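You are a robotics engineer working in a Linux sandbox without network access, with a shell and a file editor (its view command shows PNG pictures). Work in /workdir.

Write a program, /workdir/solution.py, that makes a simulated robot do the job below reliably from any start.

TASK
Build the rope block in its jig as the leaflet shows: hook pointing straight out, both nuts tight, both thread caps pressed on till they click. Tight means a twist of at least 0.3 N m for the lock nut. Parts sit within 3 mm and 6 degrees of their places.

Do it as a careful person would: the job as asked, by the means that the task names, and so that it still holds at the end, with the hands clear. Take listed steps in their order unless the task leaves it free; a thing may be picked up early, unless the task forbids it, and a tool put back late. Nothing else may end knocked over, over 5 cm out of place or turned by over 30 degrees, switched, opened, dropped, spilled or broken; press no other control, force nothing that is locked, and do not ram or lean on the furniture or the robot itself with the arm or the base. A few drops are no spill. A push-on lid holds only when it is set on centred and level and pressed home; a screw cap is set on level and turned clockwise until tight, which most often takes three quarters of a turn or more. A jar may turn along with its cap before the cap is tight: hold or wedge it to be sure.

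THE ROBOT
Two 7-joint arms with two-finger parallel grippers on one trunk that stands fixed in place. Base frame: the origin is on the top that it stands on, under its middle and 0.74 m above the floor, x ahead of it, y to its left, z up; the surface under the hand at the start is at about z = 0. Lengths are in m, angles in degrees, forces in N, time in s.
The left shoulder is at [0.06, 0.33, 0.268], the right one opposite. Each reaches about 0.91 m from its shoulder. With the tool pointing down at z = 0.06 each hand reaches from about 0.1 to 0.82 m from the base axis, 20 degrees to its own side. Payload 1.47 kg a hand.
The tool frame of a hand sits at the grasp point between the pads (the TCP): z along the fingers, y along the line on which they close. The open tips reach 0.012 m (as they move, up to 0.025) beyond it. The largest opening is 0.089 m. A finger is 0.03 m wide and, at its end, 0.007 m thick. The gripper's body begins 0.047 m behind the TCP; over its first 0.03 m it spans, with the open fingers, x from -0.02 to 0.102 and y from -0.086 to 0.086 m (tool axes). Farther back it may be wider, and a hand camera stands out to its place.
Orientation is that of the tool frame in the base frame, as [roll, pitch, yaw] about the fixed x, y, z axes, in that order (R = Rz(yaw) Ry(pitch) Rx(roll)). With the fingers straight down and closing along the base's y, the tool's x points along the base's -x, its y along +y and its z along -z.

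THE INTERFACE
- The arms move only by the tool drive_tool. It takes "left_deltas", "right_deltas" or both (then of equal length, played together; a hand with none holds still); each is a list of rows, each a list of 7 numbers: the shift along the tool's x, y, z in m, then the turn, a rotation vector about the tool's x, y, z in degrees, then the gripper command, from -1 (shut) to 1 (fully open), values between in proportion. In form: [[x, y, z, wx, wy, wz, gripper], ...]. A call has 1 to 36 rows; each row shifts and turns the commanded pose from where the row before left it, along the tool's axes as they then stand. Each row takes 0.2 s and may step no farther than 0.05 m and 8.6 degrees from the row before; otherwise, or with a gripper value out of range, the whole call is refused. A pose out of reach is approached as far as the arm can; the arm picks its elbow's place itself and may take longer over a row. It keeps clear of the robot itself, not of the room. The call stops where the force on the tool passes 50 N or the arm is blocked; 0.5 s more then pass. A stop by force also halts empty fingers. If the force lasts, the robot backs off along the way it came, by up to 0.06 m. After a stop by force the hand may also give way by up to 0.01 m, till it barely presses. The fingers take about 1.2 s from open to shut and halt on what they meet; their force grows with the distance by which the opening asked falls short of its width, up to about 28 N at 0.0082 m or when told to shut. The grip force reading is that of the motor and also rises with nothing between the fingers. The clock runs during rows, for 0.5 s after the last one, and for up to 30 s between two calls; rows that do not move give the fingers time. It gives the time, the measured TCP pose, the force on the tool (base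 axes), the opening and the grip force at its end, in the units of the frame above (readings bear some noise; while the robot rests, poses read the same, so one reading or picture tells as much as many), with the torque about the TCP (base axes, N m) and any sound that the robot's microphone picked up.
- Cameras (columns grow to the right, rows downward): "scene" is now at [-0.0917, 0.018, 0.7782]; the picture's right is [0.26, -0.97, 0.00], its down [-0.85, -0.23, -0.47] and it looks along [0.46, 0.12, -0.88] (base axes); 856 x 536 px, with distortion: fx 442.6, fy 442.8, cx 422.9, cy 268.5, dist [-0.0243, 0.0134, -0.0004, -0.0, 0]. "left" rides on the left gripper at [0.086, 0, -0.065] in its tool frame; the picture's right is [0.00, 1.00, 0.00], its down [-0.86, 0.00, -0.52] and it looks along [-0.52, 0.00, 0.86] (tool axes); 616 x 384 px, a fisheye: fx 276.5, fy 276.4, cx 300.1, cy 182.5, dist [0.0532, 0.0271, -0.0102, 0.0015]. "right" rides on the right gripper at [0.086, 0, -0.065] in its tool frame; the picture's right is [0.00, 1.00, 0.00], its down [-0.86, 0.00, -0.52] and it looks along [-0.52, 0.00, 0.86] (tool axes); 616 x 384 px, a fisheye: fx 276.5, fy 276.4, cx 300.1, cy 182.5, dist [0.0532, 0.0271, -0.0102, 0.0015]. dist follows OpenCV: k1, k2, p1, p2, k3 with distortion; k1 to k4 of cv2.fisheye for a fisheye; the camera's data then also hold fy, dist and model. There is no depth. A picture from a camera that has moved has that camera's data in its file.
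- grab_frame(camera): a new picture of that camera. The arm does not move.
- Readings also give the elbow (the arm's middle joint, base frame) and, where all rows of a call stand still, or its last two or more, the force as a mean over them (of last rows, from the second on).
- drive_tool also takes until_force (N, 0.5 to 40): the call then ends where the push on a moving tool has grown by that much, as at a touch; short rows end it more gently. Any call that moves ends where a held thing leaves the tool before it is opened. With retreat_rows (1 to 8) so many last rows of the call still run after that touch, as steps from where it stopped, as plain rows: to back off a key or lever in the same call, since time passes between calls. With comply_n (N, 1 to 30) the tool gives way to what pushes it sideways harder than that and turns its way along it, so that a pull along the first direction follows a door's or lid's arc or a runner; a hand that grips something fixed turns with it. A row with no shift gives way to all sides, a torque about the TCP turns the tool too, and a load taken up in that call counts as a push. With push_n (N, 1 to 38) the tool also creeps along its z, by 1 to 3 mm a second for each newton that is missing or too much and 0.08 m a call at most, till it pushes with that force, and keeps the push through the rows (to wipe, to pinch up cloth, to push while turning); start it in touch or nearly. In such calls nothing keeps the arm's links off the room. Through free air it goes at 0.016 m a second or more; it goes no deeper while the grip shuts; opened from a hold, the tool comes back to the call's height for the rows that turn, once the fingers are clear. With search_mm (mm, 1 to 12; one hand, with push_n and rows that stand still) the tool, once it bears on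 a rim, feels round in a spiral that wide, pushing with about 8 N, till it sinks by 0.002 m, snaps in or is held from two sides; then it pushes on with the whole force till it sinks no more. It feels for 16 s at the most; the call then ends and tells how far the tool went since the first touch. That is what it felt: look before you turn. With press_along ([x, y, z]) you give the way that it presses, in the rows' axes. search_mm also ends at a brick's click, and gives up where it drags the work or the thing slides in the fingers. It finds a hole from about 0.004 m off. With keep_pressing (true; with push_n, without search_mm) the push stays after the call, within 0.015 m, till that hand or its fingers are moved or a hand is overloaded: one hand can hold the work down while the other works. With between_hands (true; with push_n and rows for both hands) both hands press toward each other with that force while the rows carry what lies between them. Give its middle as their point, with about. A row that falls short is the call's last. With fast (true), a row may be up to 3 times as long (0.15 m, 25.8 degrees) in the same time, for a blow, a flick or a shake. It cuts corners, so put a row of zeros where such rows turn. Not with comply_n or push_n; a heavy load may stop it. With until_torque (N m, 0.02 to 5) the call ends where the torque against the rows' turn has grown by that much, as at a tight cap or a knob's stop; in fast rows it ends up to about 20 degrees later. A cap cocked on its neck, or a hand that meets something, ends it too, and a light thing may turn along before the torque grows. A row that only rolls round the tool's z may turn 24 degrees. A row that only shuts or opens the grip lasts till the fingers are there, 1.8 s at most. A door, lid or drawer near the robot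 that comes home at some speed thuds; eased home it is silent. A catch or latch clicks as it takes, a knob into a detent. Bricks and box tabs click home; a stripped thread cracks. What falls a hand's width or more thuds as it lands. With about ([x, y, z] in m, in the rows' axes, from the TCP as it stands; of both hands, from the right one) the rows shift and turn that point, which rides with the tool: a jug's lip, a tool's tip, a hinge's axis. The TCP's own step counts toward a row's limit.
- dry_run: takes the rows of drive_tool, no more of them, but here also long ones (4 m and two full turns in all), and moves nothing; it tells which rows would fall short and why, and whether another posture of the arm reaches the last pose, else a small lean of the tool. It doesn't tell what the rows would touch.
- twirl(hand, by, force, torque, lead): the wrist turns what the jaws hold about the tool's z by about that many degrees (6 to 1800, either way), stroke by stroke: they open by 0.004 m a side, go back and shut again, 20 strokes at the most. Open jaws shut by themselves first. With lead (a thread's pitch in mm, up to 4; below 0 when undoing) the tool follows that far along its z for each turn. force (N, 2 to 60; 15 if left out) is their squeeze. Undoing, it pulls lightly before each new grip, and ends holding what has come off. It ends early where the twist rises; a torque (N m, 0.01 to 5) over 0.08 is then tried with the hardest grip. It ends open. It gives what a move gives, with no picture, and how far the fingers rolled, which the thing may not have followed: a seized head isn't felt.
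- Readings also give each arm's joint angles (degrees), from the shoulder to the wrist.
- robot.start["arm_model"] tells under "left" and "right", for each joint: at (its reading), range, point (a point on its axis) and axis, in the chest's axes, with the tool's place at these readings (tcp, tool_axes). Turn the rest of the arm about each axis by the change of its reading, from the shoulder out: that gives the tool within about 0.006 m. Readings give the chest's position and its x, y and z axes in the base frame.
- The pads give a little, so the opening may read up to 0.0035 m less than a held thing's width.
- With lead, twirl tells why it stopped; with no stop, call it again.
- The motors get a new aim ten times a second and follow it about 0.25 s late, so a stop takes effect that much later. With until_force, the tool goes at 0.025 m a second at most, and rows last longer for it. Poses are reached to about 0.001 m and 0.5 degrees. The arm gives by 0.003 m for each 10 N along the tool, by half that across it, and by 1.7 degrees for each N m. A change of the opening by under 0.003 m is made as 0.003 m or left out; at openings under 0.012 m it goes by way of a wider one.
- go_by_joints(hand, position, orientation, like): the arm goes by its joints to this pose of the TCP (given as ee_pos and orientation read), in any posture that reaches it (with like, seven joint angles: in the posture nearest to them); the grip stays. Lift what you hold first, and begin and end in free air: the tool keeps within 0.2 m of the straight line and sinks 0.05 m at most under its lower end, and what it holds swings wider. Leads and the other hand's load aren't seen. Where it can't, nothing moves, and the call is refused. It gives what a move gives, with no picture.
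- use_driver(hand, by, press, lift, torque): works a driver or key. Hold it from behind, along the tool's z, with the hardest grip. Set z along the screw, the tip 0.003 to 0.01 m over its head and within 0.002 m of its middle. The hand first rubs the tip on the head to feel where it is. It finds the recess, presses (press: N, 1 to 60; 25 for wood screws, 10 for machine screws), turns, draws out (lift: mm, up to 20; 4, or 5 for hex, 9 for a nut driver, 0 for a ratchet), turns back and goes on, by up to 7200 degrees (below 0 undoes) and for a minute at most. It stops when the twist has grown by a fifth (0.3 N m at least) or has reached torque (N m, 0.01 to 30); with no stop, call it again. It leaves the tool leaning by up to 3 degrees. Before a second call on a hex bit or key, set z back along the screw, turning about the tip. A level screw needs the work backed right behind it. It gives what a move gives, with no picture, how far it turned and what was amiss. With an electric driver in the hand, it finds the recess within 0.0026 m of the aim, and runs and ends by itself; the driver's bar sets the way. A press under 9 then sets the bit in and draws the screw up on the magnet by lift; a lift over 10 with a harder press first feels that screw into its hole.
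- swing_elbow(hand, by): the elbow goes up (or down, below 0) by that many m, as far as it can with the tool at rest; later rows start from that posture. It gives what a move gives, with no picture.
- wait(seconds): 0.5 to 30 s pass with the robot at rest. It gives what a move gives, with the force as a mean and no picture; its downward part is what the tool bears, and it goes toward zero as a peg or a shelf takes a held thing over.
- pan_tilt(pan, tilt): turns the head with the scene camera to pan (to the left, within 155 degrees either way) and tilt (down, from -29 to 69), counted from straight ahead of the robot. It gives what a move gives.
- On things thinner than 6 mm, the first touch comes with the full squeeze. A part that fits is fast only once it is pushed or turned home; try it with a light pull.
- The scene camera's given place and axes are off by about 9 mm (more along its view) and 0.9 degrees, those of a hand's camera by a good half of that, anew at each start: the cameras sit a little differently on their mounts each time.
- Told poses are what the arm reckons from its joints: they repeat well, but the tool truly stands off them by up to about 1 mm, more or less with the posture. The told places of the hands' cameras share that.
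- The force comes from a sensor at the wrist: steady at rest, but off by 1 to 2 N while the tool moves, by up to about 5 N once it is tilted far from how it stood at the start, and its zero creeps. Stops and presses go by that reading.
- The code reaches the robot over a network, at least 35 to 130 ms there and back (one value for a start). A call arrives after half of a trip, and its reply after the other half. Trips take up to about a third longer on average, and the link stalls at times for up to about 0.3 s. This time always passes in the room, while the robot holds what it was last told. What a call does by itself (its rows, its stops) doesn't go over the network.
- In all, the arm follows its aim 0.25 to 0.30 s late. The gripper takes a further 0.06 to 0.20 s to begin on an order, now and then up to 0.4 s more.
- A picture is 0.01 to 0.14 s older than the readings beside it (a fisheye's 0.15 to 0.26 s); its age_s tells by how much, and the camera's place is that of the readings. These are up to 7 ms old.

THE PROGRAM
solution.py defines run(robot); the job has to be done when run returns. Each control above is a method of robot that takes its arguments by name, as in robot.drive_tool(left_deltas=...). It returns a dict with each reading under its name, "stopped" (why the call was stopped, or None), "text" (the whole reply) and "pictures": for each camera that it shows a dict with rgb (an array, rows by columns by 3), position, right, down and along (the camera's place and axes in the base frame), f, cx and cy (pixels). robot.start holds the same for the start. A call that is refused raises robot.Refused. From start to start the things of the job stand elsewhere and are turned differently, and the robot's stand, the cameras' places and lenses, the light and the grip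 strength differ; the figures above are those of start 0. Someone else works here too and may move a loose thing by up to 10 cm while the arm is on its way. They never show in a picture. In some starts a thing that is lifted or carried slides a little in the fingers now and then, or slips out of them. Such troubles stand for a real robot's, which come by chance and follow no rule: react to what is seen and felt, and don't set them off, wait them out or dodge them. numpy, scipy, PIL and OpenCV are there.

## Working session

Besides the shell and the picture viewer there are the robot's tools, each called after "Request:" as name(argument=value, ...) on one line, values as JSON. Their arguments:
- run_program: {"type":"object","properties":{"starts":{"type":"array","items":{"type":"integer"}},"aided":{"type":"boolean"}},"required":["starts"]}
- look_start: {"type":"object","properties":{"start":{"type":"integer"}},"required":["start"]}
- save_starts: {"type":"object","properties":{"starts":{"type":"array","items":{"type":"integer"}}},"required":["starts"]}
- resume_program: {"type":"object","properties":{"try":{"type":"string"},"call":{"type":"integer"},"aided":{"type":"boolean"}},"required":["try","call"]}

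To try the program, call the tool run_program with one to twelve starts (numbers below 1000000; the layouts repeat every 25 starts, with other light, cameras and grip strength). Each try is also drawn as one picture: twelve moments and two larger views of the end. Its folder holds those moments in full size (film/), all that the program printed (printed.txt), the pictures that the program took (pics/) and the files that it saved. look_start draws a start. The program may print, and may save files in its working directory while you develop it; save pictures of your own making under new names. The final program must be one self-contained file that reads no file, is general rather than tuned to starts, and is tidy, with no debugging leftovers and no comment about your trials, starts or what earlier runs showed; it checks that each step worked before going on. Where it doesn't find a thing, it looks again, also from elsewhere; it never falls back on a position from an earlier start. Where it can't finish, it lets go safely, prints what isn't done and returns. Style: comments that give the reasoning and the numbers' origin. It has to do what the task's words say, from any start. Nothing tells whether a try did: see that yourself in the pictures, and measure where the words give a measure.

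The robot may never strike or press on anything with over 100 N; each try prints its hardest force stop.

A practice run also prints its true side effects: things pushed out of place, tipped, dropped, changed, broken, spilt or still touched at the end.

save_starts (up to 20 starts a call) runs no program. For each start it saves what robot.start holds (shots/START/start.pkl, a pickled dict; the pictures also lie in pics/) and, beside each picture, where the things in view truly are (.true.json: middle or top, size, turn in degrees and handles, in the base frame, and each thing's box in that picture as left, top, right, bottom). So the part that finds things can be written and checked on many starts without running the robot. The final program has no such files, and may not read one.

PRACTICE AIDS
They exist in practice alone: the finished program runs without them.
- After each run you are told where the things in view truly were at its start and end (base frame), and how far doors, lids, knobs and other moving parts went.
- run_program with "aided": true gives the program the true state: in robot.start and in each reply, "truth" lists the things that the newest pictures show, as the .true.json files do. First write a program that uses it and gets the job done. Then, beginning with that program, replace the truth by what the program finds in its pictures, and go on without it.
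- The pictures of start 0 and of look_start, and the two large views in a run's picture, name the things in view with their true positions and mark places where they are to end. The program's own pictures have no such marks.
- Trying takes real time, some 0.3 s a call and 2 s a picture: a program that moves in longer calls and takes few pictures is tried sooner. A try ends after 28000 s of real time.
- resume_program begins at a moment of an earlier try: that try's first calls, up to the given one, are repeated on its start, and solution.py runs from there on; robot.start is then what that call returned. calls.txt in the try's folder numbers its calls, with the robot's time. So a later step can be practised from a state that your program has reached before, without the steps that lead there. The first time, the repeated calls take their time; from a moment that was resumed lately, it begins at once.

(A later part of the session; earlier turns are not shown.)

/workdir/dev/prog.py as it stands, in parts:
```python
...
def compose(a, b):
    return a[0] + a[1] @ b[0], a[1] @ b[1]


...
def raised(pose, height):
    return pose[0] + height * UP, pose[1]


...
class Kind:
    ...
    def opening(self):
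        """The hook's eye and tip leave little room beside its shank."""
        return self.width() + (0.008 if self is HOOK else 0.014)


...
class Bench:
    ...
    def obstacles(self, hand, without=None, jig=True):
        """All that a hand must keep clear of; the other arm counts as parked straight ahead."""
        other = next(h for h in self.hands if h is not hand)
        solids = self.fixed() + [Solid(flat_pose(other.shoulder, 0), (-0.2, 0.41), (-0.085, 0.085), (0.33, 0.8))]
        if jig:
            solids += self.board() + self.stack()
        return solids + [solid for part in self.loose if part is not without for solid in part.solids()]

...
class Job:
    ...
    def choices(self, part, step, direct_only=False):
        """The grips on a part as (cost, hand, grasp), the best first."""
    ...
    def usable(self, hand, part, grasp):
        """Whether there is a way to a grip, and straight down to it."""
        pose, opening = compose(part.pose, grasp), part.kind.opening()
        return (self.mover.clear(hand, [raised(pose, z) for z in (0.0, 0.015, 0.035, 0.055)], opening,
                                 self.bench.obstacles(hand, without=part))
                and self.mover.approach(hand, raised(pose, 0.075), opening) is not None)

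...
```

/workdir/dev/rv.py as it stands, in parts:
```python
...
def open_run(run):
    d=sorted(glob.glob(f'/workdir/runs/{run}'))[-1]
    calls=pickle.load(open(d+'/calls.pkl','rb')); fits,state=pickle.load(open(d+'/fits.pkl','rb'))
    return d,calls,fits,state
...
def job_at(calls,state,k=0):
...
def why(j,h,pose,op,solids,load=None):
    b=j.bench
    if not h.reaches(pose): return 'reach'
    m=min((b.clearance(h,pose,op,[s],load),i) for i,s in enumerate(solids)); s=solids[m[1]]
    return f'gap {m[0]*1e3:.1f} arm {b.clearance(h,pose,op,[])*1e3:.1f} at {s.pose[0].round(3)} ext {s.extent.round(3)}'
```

View /tmp/m_a.png

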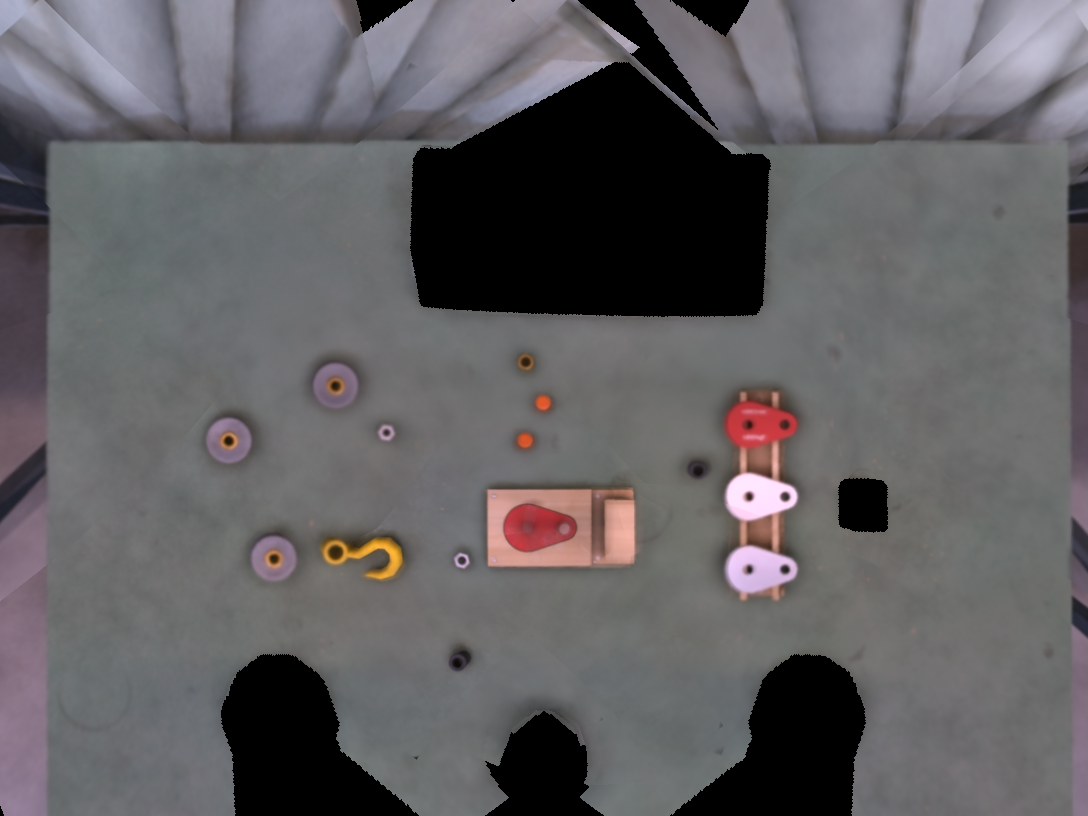

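```bash
cd /workdir/dev; python3 - <<'E'
from rv import *
d,calls,fits,state=open_run('020_start22'); j=job_at(calls,state); b=j.bench
p=b.loose[0]; c,h,g=j.choices(p,STEPS[0])[0]; print(h.name,j.usable(h,p,g))
pose=compose(p.pose,g)
for z in (0,.015,.035,.055,.075): print(why(j,h,raised(pose,z),SPACER.opening(),b.obstacles(h,p)),'|',why(j,h,raised(pose,z),SPACER.opening(),b.obstacles(h)))
print([ (n,k.get('hand'),r.get('stopped')) for n,k,r in calls[222:242]])
E
tail -32 ../runs/020_start22/log.txt | cut -c1-150 | head -24
```

```text
right True
gap 13.2 arm 20.0 at [ 0.293 -0.268  0.005] ext [0.097 0.03  0.005] | gap 6.1 arm 20.0 at [ 0.375 -0.193  0.008] ext [0.011 0.011 0.008]
gap 15.6 arm 20.0 at [ 0.293 -0.268  0.005] ext [0.097 0.03  0.005] | gap 7.0 arm 20.0 at [ 0.375 -0.193  0.008] ext [0.011 0.011 0.008]
gap 20.0 arm 20.0 at [0.   0.   0.01] ext [0.05 0.05 0.01] | gap 20.0 arm 20.0 at [0.   0.   0.01] ext [0.05 0.05 0.01]
gap 20.0 arm 20.0 at [0.   0.   0.01] ext [0.05 0.05 0.01] | gap 20.0 arm 20.0 at [0.   0.   0.01] ext [0.05 0.05 0.01]
gap 20.0 arm 20.0 at [0.   0.   0.01] ext [0.05 0.05 0.01] | gap 20.0 arm 20.0 at [0.   0.   0.01] ext [0.05 0.05 0.01]
[('go_by_joints', 'right', None), ('dry_run', None, None), ('drive_tool', None, None), ('wait', None, None), ('grab_frame', None, None), ('drive_tool', None, None), ('go_by_joints', 'right', None), ('dry_run', None, None), ('drive_tool', None, None), ('wait', None, None), ('grab_frame', None, None), ('drive_tool', None, None), ('go_by_joints', 'right', None), ('go_by_joints', 'left', None), ('dry_run', None, None), ('drive_tool', None, None), ('wait', None, None), ('grab_frame', None, None), ('drive_tool', None, None), ('drive_tool', None, None)]
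[138 199s] look_at [ 0.15 -0.47] True
[145 210s] look_at [0.38 0.  ] True
[151 217s] look_at [0.38 0.22] True
[158 226s] look_at [ 0.38 -0.22] True
[165 235s] look_at [0.38 0.47] True
[172 243s] look_at [ 0.38 -0.47] True
[179 252s] look_at [0.6 0. ] True
[185 261s] look_at [0.6  0.22] True
[192 270s] look_at [ 0.6  -0.22] True
[199 280s] look_at [0.6  0.47] True
[206 289s] look_at [ 0.6  -0.47] True
[206 289s] look_at [0.8 0. ] False
[213 306s] look_at [0.8  0.22] True
[213 306s] look_at [ 0.8  -0.22] False
[219 321s] look_at [0.8  0.47] True
[226 335s] look_at [ 0.8  -0.47] True
[226 335s] survey [('space', 0.375, -0.193, 0.97), ('space', 0.133, 0.107, 0.95), ('sheav', 0.407, 0.393, 0.93), ('sheav', 0.477, 0.262, 0.83), ('shea
[226 335s] ===== spacer on the hook pin at 12 mm
[226 335s] choose spacer [ 0.375 -0.193] right [34, 24, 3, 6, 0]
[232 348s]    fit measure [0.59 0.89] -0.0 q 0.43
[232 348s] choose spacer [0.133 0.107] left [23, -72, 3, -3, 0]
[239 361s]    fit measure [-0.61 -1.38] -0.0 q 0.42
[239 361s] !! spacer on the hook pin at 12 mm: no hand can get at a spacer
[240 363s] !! spacer on the hook pin at 12 mm: no hand can get at a spacer
```

```bash
cd /workdir && ls && ls src dev && wc -l src/*.py && cat src/a_head.py src/b_view.py
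```

```text
dev
pics
runs
shots
solution.py
src
start0
dev:
__pycache__
cal0.py
cam0.py
data.py
devsol.py
ed.py
lay.py
lib0.py
lib1.py
mk.py
mont.py
prog.py
rec.py
rv.py
stack1.py
t1.py
t10.py
t11.py
t12.py
t13.py
t2.py
t3.py
t4.py
t5.py
t6.py
t7.py
t8.py
t9.py
view.py
wrap.py

src:
a_head.py
b_view.py
c_hand.py
d_parts.py
e_find.py
f_bench.py
g_move.py
h_job.py
   71 src/a_head.py
  150 src/b_view.py
  168 src/c_hand.py
  174 src/d_parts.py
  165 src/e_find.py
  171 src/f_bench.py
  126 src/g_move.py
  489 src/h_job.py
 1514 total
import copy
import functools
import itertools
import math
from dataclasses import dataclass

import cv2
import numpy as np
from scipy.ndimage import map_coordinates
from scipy.optimize import least_squares
from scipy.spatial.transform import Rotation


class Trouble(Exception):
    """A step did not work out; the message says what was seen or felt."""


# --------------------------------------------------------------------------
# Frames. A pose is a pair (place, axes) of a 3-vector and a 3 x 3 matrix.
# --------------------------------------------------------------------------

UP = np.array([0.0, 0.0, 1.0])


def wrap(angle, period=360.0):
    return (angle + period / 2) % period - period / 2


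def heading(angle):
    return np.array([math.cos(math.radians(angle)), math.sin(math.radians(angle))])


def bearing(vector):
    return math.degrees(math.atan2(vector[1], vector[0]))


def turn(axis, angle):
    return Rotation.from_euler(axis, angle, degrees=True).as_matrix()


def flat_pose(xy, z, yaw=0.0):
    return np.array([xy[0], xy[1], z], float), turn("z", yaw)


def compose(a, b):
    return a[0] + a[1] @ b[0], a[1] @ b[1]


def invert(pose):
    return -pose[1].T @ pose[0], pose[1].T


def apply(pose, points):
    return np.asarray(points, float) @ pose[1].T + pose[0]


def raised(pose, height):
    return pose[0] + height * UP, pose[1]


def tool_axes(yaw, lean=0.0):
    """Fingers down, the hand camera looking toward `yaw`.

    A positive lean swings the fingers that way too, which lowers the camera's side.
    """
    return turn("z", yaw) @ turn("y", -lean) @ np.diag([-1.0, 1.0, -1.0])


def yaw_and_lean(axes):
    yaw = bearing(axes[:, 1]) - 90.0
    return yaw, math.degrees(math.atan2(axes[:2, 2] @ heading(yaw), -axes[2, 2]))


# --------------------------------------------------------------------------
# Pictures
# --------------------------------------------------------------------------

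def finger_boxes(opening):
    """Both fingers as boxes in the tool's frame (low corner, high corner).

    Seen by the hand's own camera, a finger is 8 mm thick for its last 17 mm and 12 mm
    up to 42 mm; above that its links flare out to the body.
    """
    tip, inner = tip_reach(opening), opening / 2
    boxes = []
    for low, high, thickness in ((0, 0.017, 0.008), (0.017, 0.042, 0.012),
                                 (0.042, 0.054, 0.024), (0.054, 0.072, 0.042)):
        outer = min(inner + thickness, 0.086)
        boxes.append(((-0.0155, inner, tip - high), (0.0155, outer, tip - low)))
        boxes.append(((-0.0155, -outer, tip - high), (0.0155, -inner, tip - low)))
    return boxes


def box_points(low, high, spacing):
    """Points on the surface of a box, about `spacing` apart."""
    axes = [np.linspace(a, b, max(2, math.ceil((b - a) / spacing) + 1)) for a, b in zip(low, high)]
    grid = np.stack(np.meshgrid(*axes), -1).reshape(-1, 3)
    return grid[(np.isclose(grid, low) | np.isclose(grid, high)).any(1)]


def sample(image, pixels):
    """The image's values at pixels given as (..., 2); beyond the border, the border's."""
    at = pixels.reshape(len(pixels), -1, 2).astype(np.float32)
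    values = cv2.remap(image, at, None, cv2.INTER_LINEAR, borderMode=cv2.BORDER_REPLICATE)
    return values.reshape(pixels.shape[:-1] + image.shape[2:])


class View:
    """One fisheye picture of a hand camera with the tool's pose at that moment."""

    def __init__(self, hand, picture):
        self.hand, self.tool, self.opening = hand, hand.pose(), hand.reading("grip_width")
        self.focal = np.array([picture["f"], picture["fy"]], float)
        self.middle = np.array([picture["cx"], picture["cy"]], float)
        self.distortion = np.array(picture["dist"], float)
        self.rgb = cv2.GaussianBlur(picture["rgb"].astype(np.float32), (0, 0), 0.7)
        self.tone = self.against_table()

    def camera(self, mount=None):
        return compose(self.tool, mount or self.hand.mount)

    def project(self, points, mount=None):
        """Pixels (column, row) of points in the base frame; the model is that of cv2.fisheye."""
        q = apply(invert(self.camera(mount)), points)
        radius = np.maximum(np.hypot(q[..., 0], q[..., 1]), 1e-9)
        angle = np.minimum(np.arctan2(radius, q[..., 2]), 1.4)      # the lens ends before 80 degrees
        bent = angle * np.polyval([*self.distortion[::-1], 1.0], angle ** 2)
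        return q[..., :2] * (bent / radius)[..., None] * self.focal + self.middle

    def against_table(self):
        """The picture divided by the table's colour around each place.

        Exposure, colour cast and shading differ from camera to camera; this way the green
        table reads (1, 1, 1) everywhere and every part has a fixed colour.
        """
        rgb = self.rgb + 4.0                                       # keeps black pixels finite
        red, blue = np.log(rgb[..., 0] / rgb[..., 1]), np.log(rgb[..., 2] / rgb[..., 1])
        # Only the ground in front of the robot is sampled, since the wall is greenish too.
        ground = np.stack(np.meshgrid(np.arange(0, 0.75, 0.005), np.arange(-0.4, 0.45, 0.005), [0.0]), -1)
        column, row = np.round(self.project(ground.reshape(-1, 3))).astype(int).T
        seen = (row >= 0) & (row < rgb.shape[0]) & (column >= 0) & (column < rgb.shape[1])
        a, b = red[row[seen], column[seen]], blue[row[seen], column[seen]]
        green = (a + b < -0.18) & (a < 0.12) & (b > -0.6)
        if green.sum() > 150:
            self.hand.table_hue = np.median(a[green]), np.median(b[green])
        a, b = self.hand.table_hue
        table = (np.hypot(red - a, blue - b) < 0.07) & (rgb[..., 1] > 45)
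        small = [cv2.resize(image.astype(np.float32), None, fx=0.125, fy=0.125, interpolation=cv2.INTER_AREA)
                 for image in (table * rgb[..., 1], table)]
        overall = small[0].sum() / small[1].sum() if table.any() else 125.0
        light, weight = (cv2.GaussianBlur(image, (0, 0), 3) for image in small)
        level = cv2.resize((light + 0.01 * overall) / (weight + 0.01), rgb.shape[1::-1])
        return rgb / (level[..., None] * np.exp([a, 0.0, b]).astype(np.float32))

    def unhidden(self, solids=(), margin=3):
        """Mask of the pixels that neither the fingers nor the given convex point sets cover."""
        mask = np.zeros(self.rgb.shape[:2], np.uint8)
        fingers = [apply(self.tool, box_points(*box, 0.015)) for box in finger_boxes(self.opening)]
        for points in [*fingers, *solids]:
            cv2.fillConvexPoly(mask, cv2.convexHull(np.round(self.project(points)).astype(np.int32)), 1)
        mask = cv2.dilate(mask, np.ones((2 * margin + 1,) * 2, np.uint8))
        mask[:3], mask[-40:], mask[:, :25], mask[:, -25:] = 1, 1, 1, 1   # the rim, and the hand's body
        return (1 - mask).astype(np.float32)

    def edges_near(self, pixels, normals, window):
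        """Offset along each normal to the nearest strong colour edge, and that edge's strength."""
        steps = np.arange(-2.5 * window, 2.5 * window + 0.1, 0.25)
        along = normals[:, ::-1] * [1, -1]
        line = pixels[:, None] + normals[:, None] * steps[:, None]
        slope = sum(sample(self.rgb, line + (k * along + 0.5 * normals)[:, None])
                    - sample(self.rgb, line + (k * along - 0.5 * normals)[:, None]) for k in (-1, 0, 1))
        slope = np.linalg.norm(slope, axis=-1) / 3
        peak = np.zeros_like(slope, bool)
        peak[:, 1:-1] = (slope[:, 1:-1] >= slope[:, :-2]) & (slope[:, 1:-1] >= slope[:, 2:])
        merit = peak * np.sqrt(slope) * np.exp(-0.5 * (steps / window) ** 2)
        best = np.clip(merit.argmax(1), 2, len(steps) - 3)
        before, top, after = (slope[np.arange(len(best)), best + k] for k in (-2, 0, 2))
        fine = np.clip(0.25 * (after - before) / np.maximum(2 * top - before - after, 1e-6), -0.25, 0.25)
        return steps[best] + fine, top * peak.any(1)


def fit_edges(views, masks, outline, place, spread, windows=(4.0, 2.0, 1.2, 1.0)):
    """Fits a shape's edges to pictures.

    The unknowns x start at 0 and are expected within `spread`. `place(x)` gives the shape's
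    pose and the camera's mount (None for the known one); `outline(x, eye)` gives edge points
    and tangents in the shape's frame for a camera at `eye`. Returns x and the share of the
    edge points that found an edge within a pixel.
    """
    spread = np.array(spread, float)
    x = np.zeros(len(spread))
    for window in windows:
        marks = []
        pose, mount = place(x)
        for view, mask in zip(views, masks):
            eye = apply(invert(pose), view.camera(mount)[0])
            points, tangents = outline(x, eye)
            if not len(points):
                continue
            pixels = view.project(apply(pose, points), mount)
            along = view.project(apply(pose, points + 1e-4 * tangents), mount) - pixels
            normals = along[:, ::-1] * [1, -1] / (np.linalg.norm(along, axis=1)[:, None] + 1e-12)
            keep = sample(mask, pixels) > 0.5
            if keep.any():
                offset, strength = view.edges_near(pixels[keep], normals[keep], window)
                # Grain gives slopes up to about 3 grey levels a pixel; 12 is a clean edge.
                marks.append((view, eye, keep, pixels[keep] + offset[:, None] * normals[keep],
                              normals[keep], np.clip((strength - 3) / 9, 0, 1)))
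        if not marks:
            return x, 0.0
        weights = np.concatenate([mark[-1] for mark in marks])

        def misses(x):
            pose, mount = place(x)
            return np.concatenate([
                ((view.project(apply(pose, outline(x, eye)[0][keep]), mount) - found) * normals).sum(1)
                for view, eye, keep, found, normals, _ in marks])

        x = spread * least_squares(lambda u: np.r_[misses(u * spread) * weights, 0.5 * u], x / spread,
                                   loss="cauchy", f_scale=0.4 * window, max_nfev=15).x
    return x, float(np.mean((np.abs(misses(x)) < 1.0) & (weights > 0.15)))
```

```bash
cd /workdir && cat src/c_hand.py src/d_parts.py
```

```text
# --------------------------------------------------------------------------
# One arm
# --------------------------------------------------------------------------

FULL_OPENING = 0.089
HIGH = 0.35          # clears the leaflet (0.265) even if a move by the joints sinks by 0.05


def tip_reach(opening):
    """How far the fingertips stand beyond the TCP; they swing on an arc (felt on the table)."""
    return float(np.interp(opening, [0.0, 0.022, 0.033, 0.045, 0.056, 0.067, 0.089],
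                           [0.0252, 0.0254, 0.025, 0.024, 0.022, 0.0198, 0.0124]))


class Hand:
    """Moves one arm, keeps track of its commanded pose and takes its pictures."""

    def __init__(self, robot, name):
        self.robot, self.name = robot, name
        self.side = 1 if name == "left" else -1
        self.reply = robot.start
        self.shoulder = (np.array(robot.start["chest position"])
                         + np.array(robot.start["arm_model"][name]["point"][0]))
        self.aim = self.pose()
        self.opening = self.reading("grip_width")
        picture = robot.start["pictures"][name]
        axes = np.column_stack([picture[key] for key in ("right", "down", "along")])
        told = np.array(picture["position"], float), Rotation.from_matrix(axes).as_matrix()
        self.mount = compose(invert(self.aim), told)      # the camera in the tool's frame
        self.table_hue = (-0.15, -0.22)                   # log of red and of blue over green

    def reading(self, key):
        return self.reply[f"{self.name}_{key}"]

    def pose(self):
        return (np.array(self.reading("ee_pos"), float),
                Rotation.from_euler("xyz", self.reading("orientation"), degrees=True).as_matrix())

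    def rows(self, poses):
        grip = float(np.clip(2 * self.opening / FULL_OPENING - 1, -1, 1))
        rows, before = [], self.aim
        for pose in poses:
            shift, axes = compose(invert(before), pose)
            rows.append([*map(float, shift),
                         *map(float, Rotation.from_matrix(axes).as_rotvec(degrees=True)), grip])
            before = pose
        return rows

    def line(self, goal, start=None, step=0.03):
        """Poses along a straight way, none farther apart than one row may go."""
        place, axes = start or self.aim
        twist = Rotation.from_matrix(axes.T @ goal[1]).as_rotvec(degrees=True)
        count = max(1, math.ceil(np.linalg.norm(goal[0] - place) / step),
                    math.ceil(np.linalg.norm(twist) / 8))
        return [(place + (goal[0] - place) * u,
                 axes @ Rotation.from_rotvec(twist * u, degrees=True).as_matrix())
                for u in np.arange(1, count + 1) / count]

    def polar(self, pose):
        """Radius and azimuth about the shoulder, height, wrist roll and lean of a tool pose.

        The roll is 0 with the camera looking back at the shoulder; joint 7 follows it.
        """
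        offset = pose[0][:2] - self.shoulder[:2]
        yaw, lean = yaw_and_lean(pose[1])
        return np.array([np.linalg.norm(offset), bearing(offset), pose[0][2],
                         wrap(yaw - bearing(offset) - 180), lean])

    def from_polar(self, radius, azimuth, z, roll, lean):
        xy = self.shoulder[:2] + radius * heading(azimuth)
        return np.array([*xy, z]), tool_axes(roll + azimuth + 180, lean)

    def arc(self, goal, start=None):
        """Poses along an arc round the shoulder, which never winds joint 7 past its ends."""
        a, b = self.polar(start or self.aim), self.polar(goal)
        d = b - a
        length = math.hypot(d[0], max(a[0], b[0]) * math.radians(d[1]), d[2])
        count = max(1, math.ceil(length / 0.035), math.ceil(math.hypot(d[1] + d[3], d[4]) / 8))
        return [self.from_polar(*(a + d * u)) for u in np.arange(1, count) / count] + [goal]

    def arm(self, pose, swing=0.0):
        """Wrist and elbow for a tool pose, the elbow `swing` degrees aside; None if out of reach.

        The lengths are those of robot.start["arm_model"].
        """
        upper, fore, along = 0.2977, 0.3512, pose[1][:, 2]
        flange = pose[0] - 0.247 * along
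        inward = np.cross(along, np.cross(self.shoulder - flange, along))
        wrist = flange + 0.076 * inward / np.linalg.norm(inward)
        length = np.linalg.norm(wrist - self.shoulder)
        if not 0.113 < length < 0.637:            # the folded and the stretched elbow
            return None
        line = (wrist - self.shoulder) / length
        aside = np.cross(UP, line) / np.linalg.norm(line[:2])
        out = (upper ** 2 + length ** 2 - fore ** 2) / (2 * length)
        radius = math.sqrt(upper ** 2 - out ** 2)
        cos, sin = heading(swing)
        return wrist, self.shoulder + out * line + radius * (cos * np.cross(line, aside) + sin * aside)

    def reaches(self, pose):
        """Whether the pose is in reach with joint 7 (175 degrees either way) well within its range."""
        return abs(self.polar(pose)[3]) <= 158 and self.arm(pose) is not None

    def can_follow(self, poses):
        """Asks the robot, which also knows its joints' ranges and its own body."""
        some = [poses[i] for i in np.unique(np.linspace(0, len(poses) - 1, 36).round().astype(int))]
        try:
            reply = self.robot.dry_run(**{f"{self.name}_deltas": self.rows(some)})
        except self.robot.Refused:
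            return False
        return f"{self.name} hand would fall short" not in reply

    def follow(self, poses, rest=0, **options):
        """Drives through the poses. Returns why the robot stopped early, or None."""
        poses = list(poses) + [poses[-1]] * rest
        for first in range(0, len(poses), 36):
            part = poses[first:first + 36]
            self.reply = self.robot.drive_tool(**{f"{self.name}_deltas": self.rows(part)}, **options)
            before, self.aim = self.aim, part[-1]
            stopped = self.reply["stopped"]
            if stopped and "row's line" in stopped:       # a touch: the aim stays on the straight way
                way = self.aim[0] - before[0]
                share = (self.pose()[0] - before[0]) @ way / max(way @ way, 1e-12)
                self.aim = before[0] + share * way, self.aim[1]
            elif stopped:
                self.aim = self.pose()
            if stopped:
                return stopped
        return None

    def move(self, poses, rest=0):
        """A move through free air, which has to arrive."""
        stopped = self.follow(poses, rest)
        if stopped or np.linalg.norm(self.pose()[0] - self.aim[0]) > 0.004:
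            self.aim = self.pose()
            raise Trouble(f"the {self.name} arm did not arrive: {stopped or 'it fell short'}")

    def lift(self, z):
        if z > self.aim[0][2]:
            self.move(self.line(raised(self.aim, z - self.aim[0][2]), step=0.02))

    def lower(self, goal, force):
        """Goes down gently until the goal or a touch; returns the height still missing."""
        self.follow(self.line(goal, step=0.004), until_force=force)
        return self.pose()[0][2] - goal[0][2]

    def grip(self, opening):
        """Opens or shuts the fingers where they are; returns the opening that they reach."""
        self.opening = opening
        self.follow([self.aim], rest=1)
        return self.reading("grip_width")

    def unfold(self, goal):
        """Goes to a high pose by the joints, which puts the elbow straight above the arm."""
        _, azimuth, _, roll, _ = self.polar(goal)
        self.reply = self.robot.go_by_joints(
            hand=self.name, position=[float(v) for v in goal[0]],
            orientation=[float(v) for v in Rotation.from_matrix(goal[1]).as_euler("xyz", degrees=True)],
            like=[float(v) for v in (-self.side * azimuth, -25, 0, 135, 0, 70, self.side * roll)])
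        self.aim = self.pose() if self.reply["stopped"] else goal
        if self.reply["stopped"]:
            raise Trouble(f"the {self.name} arm did not arrive: {self.reply['stopped']}")

    def look(self):
        self.reply = self.robot.wait(seconds=0.5)         # a picture is up to 0.26 s old
        return View(self, self.robot.grab_frame(camera=self.name)["pictures"][self.name])


# --------------------------------------------------------------------------
# The parts' shapes, measured in calibrated close-ups. Each has its origin on the underside,
# in the middle of its (main) hole; x runs toward a plate's small hole, the hook's bend or a
# flat of the nut.
# --------------------------------------------------------------------------

PIN_GAP = 0.046
PIN_SHOULDER, PIN_TOP = 0.074, 0.096     # the pins are 12 mm thick up to the first, then 10 mm
BORE = 0.0064                            # radius of the holes that go over the pins
BIG_END, SMALL_END = 0.029, 0.015        # radii of the plates' teardrop
JIG_TOP, RAIL_TOP = 0.012, 0.014         # the pinned plate lies flush with the jig's board

# The hook's bar: x, y and radius along its middle line, which lies 7.5 mm up.
HOOK_BAR = np.array([(14.1, -0.3, 5.8), (26.2, 0.8, 6.2), (46.1, 18.6, 6.8), (59.3, 20.6, 6.9),
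                     (71.0, 12.7, 7.6), (75.2, 0.4, 7.6), (70.7, -12.9, 6.9), (60.0, -20.1, 5.5),
                     (48.0, -21.5, 3.9), (39.6, -25.2, 1.7)]) / 1000


def circle(radius, z, x=0.0, count=36):
    """Points and tangents of a level circle; the tangents run counter-clockwise."""
    angle = (np.arange(count) + 0.5) * 2 * np.pi / count
    out = np.column_stack([np.cos(angle), np.sin(angle), 0 * angle])
    return out * radius + [x, 0, z], np.cross(UP, out)


def polygon(corners, z, spacing):
    """Evenly spaced points and tangents along a closed level polygon."""
    closed = np.vstack([corners, corners[:1]])
    length = np.r_[0, np.cumsum(np.linalg.norm(np.diff(closed, axis=0), axis=1))]
    count = round(length[-1] / spacing)
    at = (np.arange(count) + 0.5) * length[-1] / count
    here, ahead = (np.column_stack([*(np.interp(s, length, c) for c in closed.T), 0 * at + z])
                   for s in (at, at + 1e-5))
    return here, (ahead - here) / np.linalg.norm(ahead - here, axis=1)[:, None]


def teardrop(grow=0.0):
    """Corners of the plates' outline, counter-clockwise."""
    flank = math.degrees(math.acos((BIG_END - SMALL_END) / PIN_GAP))
    big = [(BIG_END + grow) * heading(a) for a in np.linspace(flank, 360 - flank, 60)]
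    small = [(SMALL_END + grow) * heading(a) + [PIN_GAP, 0] for a in np.linspace(-flank, flank, 30)]
    return np.array(big + small)


def joined(*edges):
    return np.vstack([edge[0] for edge in edges]), np.vstack([edge[1] for edge in edges])


def walled(edge, height, eye):
    """A prism's top rim, and its bottom rim where the camera at `eye` sees the wall."""
    points, tangents = edge
    facing = (np.cross(tangents, UP) * (eye - points)).sum(1) > 0
    return joined(edge, (points[facing] - height * UP, tangents[facing]))


def hook_bar(shares):
    """Middle points, directions and radii of the hook's bar at these shares of each stretch."""
    steps = np.diff(HOOK_BAR, axis=0)
    at = np.vstack([HOOK_BAR[:-1] + share * steps for share in shares])
    along = np.tile(steps * [1, 1, 0], (len(shares), 1))
    return at * [1, 1, 0] + 0.0075 * UP, along / np.linalg.norm(along, axis=1)[:, None], at[:, 2:]


def hook_edges(eye):
    middle, along, radius = hook_bar((0.25, 0.42, 0.58, 0.75))
    aside = np.cross(along, eye - middle)
    aside *= radius / np.linalg.norm(aside, axis=1)[:, None]
    return joined(circle(0.015, 0.015), circle(0.0099, 0.015), (middle + aside, along), (middle - aside, -along))


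def pin_edges(eye, main_from, hook_from):
    """The edges of both pins, each above the height from which it is bare."""
    edges = []
    for x, bare in ((0.0, main_from), (PIN_GAP, hook_from)):
        if bare > PIN_TOP:
            continue
        toward = eye[:2] - [x, 0]
        for radius, low, high in ((0.006, 0.0, PIN_SHOULDER), (0.0049, PIN_SHOULDER, PIN_TOP)):
            z = np.arange(max(low + 0.002, bare + 0.004), high - 0.002, 0.0025)
            grazing = math.degrees(math.acos(min(1.0, radius / np.linalg.norm(toward))))
            for side in (1, -1):
                xy = radius * heading(bearing(toward) + side * grazing) + [x, 0]
                edges.append((np.column_stack([0 * z + xy[0], 0 * z + xy[1], z]), np.outer(0 * z + side, UP)))
        rim, tangents = circle(0.0049, PIN_TOP - 0.001, x, 24)       # under the chamfered end
        far = np.cross(tangents, UP)[:, :2] @ toward < 0
        edges += [circle(0.0037, PIN_TOP + 0.0007, x, 16), (rim[far], tangents[far])]
    return joined(*edges)


def ring(inner, outer, x=0.0):
    """Points that fill a level ring."""
    return np.vstack([circle(r, 0, x, 24)[0] for r in np.linspace(inner, outer, 3)])


@dataclass(eq=False)
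class Kind:
    name: str
    radius: float           # of the round end, by which all but the hook are gripped
    height: float
    edges: object           # eye -> edge points and tangents
    colours: tuple          # (colour, inner radius, outer radius, least share) round the hole
    tail: tuple = ()        # (colour, points, least share) that tell how it is turned
    period: float = 0.0     # the turn after which it looks the same; 0 for any turn
    foot: float = 0.0       # height at which it lies ready
    tip_rise: float = 0.002     # the fingertips' height above its underside in a grip

    def discs(self):
        """Its footprint as circles (x, y, radius)."""
        if self is HOOK:
            middle, _, radius = hook_bar((0.0, 0.5))
            return [(0, 0, self.radius), *np.hstack([middle[:, :2], radius])]
        if self.tail:
            return [(PIN_GAP * u, 0, BIG_END + (SMALL_END - BIG_END) * u) for u in (0, 0.35, 0.7, 1)]
        return [(0, 0, self.radius * (1.15 if self is NUT else 1))]

    def points(self):
        return np.vstack([circle(radius, z, x, 12)[0] + [0, y, 0]
                          for x, y, radius in self.discs() for z in (0, self.height)])

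    def width(self):
        return 0.0135 if self is HOOK else 2 * self.radius

    def opening(self):
        """The hook's eye and tip leave little room beside its shank."""
        return self.width() + (0.008 if self is HOOK else 0.014)


def round_kind(name, radius, height, rims, colours, **more):
    edge = joined(*(circle(*rim) for rim in rims))
    return Kind(name, radius, height, lambda eye: edge, colours, **more)


def plate_kind(name, height, foot, colour, least, around, grow=0.0):
    edge = joined(polygon(teardrop(grow), height, 0.003), *(circle(BORE, height, x, 24) for x in (0, PIN_GAP)))
    inside, outside = (polygon(teardrop(grow + by), 0, 0.004)[0] for by in (-0.003, 0.004))
    return Kind(name, BIG_END, height, lambda eye: edge,
                ((colour, 0.010, 0.027, least), ("no " + colour, 0.031, 0.036, 0.55), around),
                ((colour, inside[inside[:, 0] > 0.02], least), ("no " + colour, outside[outside[:, 0] > 0.02], 0.6)),
                360.0, foot, 0.0005)


def leaflet_edges(eye):
    """The lower and the side edges of the A3 leaflet, which leans back by 27 degrees."""
    points, tangents = polygon(np.array([(-0.21, 0), (0.21, 0), (0.21, 0.297), (-0.21, 0.297)]), 0, 0.01)
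    axes = turn("x", 63)
    keep = (points[:, 1] < 0.2) & (eye @ axes[:, 2] > 0.03)
    return points[keep] @ axes.T, tangents[keep] @ axes.T


SHEAVE = round_kind("sheave", 0.028, 0.016, ((0.028, 0.0154), (0.0109, 0.016), (BORE, 0.016)),
                    (("grey", 0.015, 0.026, 0.7), ("brass", 0.0075, 0.0105, 0.35), ("bench", 0.034, 0.04, 0.25)))
SPACER = round_kind("spacer", 0.011, 0.016, ((0.0108, 0.016), (BORE, 0.016)),
                    (("black", 0.007, 0.0105, 0.6), ("dark", 0.0, 0.007, 0.7), ("no black", 0.014, 0.018, 0.6),
                     ("bench", 0.018, 0.024, 0.45)), tip_rise=0.004)
BUSH = round_kind("brass bush", 0.0095, 0.016, ((0.009, 0.016), (BORE, 0.016)),
                  (("brass", 0.007, 0.0088, 0.45), ("dark", 0.0, 0.004, 0.6), ("no yellow", 0.011, 0.015, 0.85),
                   ("bench", 0.013, 0.019, 0.45)), tip_rise=0.004)
CAP = round_kind("thread cap", 0.009, 0.015, ((0.009, 0.0135),),
                 (("orange", 0.0, 0.008, 0.7), ("no orange", 0.011, 0.015, 0.6), ("bench", 0.017, 0.022, 0.35)),
                 tip_rise=0.003)
NUT_EDGE = joined(polygon(np.array([0.0098 * heading(a) for a in range(30, 390, 60)]), 0.012, 0.0016),
                  circle(0.005, 0.012, count=24))
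NUT = Kind("lock nut", 0.0085, 0.012, lambda eye: NUT_EDGE,
           (("grey", 0.006, 0.008, 0.55), ("dark", 0.0, 0.003, 0.2), ("no grey", 0.012, 0.015, 0.6),
            ("bench", 0.013, 0.018, 0.3)), period=60.0)
HOOK = Kind("hook", 0.015, 0.015, hook_edges,
            (("yellow", 0.0112, 0.014, 0.5), ("no yellow", 0.0, 0.008, 0.7), ("no yellow", 0.018, 0.022, 0.65)),
            (("yellow", hook_bar((0.25, 0.75))[0] * [1, 1, 0], 0.7),), 360.0, tip_rise=0.001)
DIVIDER = plate_kind("divider plate", 0.004, RAIL_TOP, "grey", 0.6, ("bench", 0.034, 0.046, 0.4))
TOP_PLATE = plate_kind("top plate", 0.006, RAIL_TOP, "red", 0.6, ("table", 0.034, 0.046, 0.15))
# The pins hide some of the pinned plate, and the edge of its pocket adds 1.3 mm.
PINNED_PLATE = plate_kind("pinned plate", JIG_TOP, 0.0, "red", 0.45, ("wood", 0.034, 0.046, 0.6), grow=0.0013)
```

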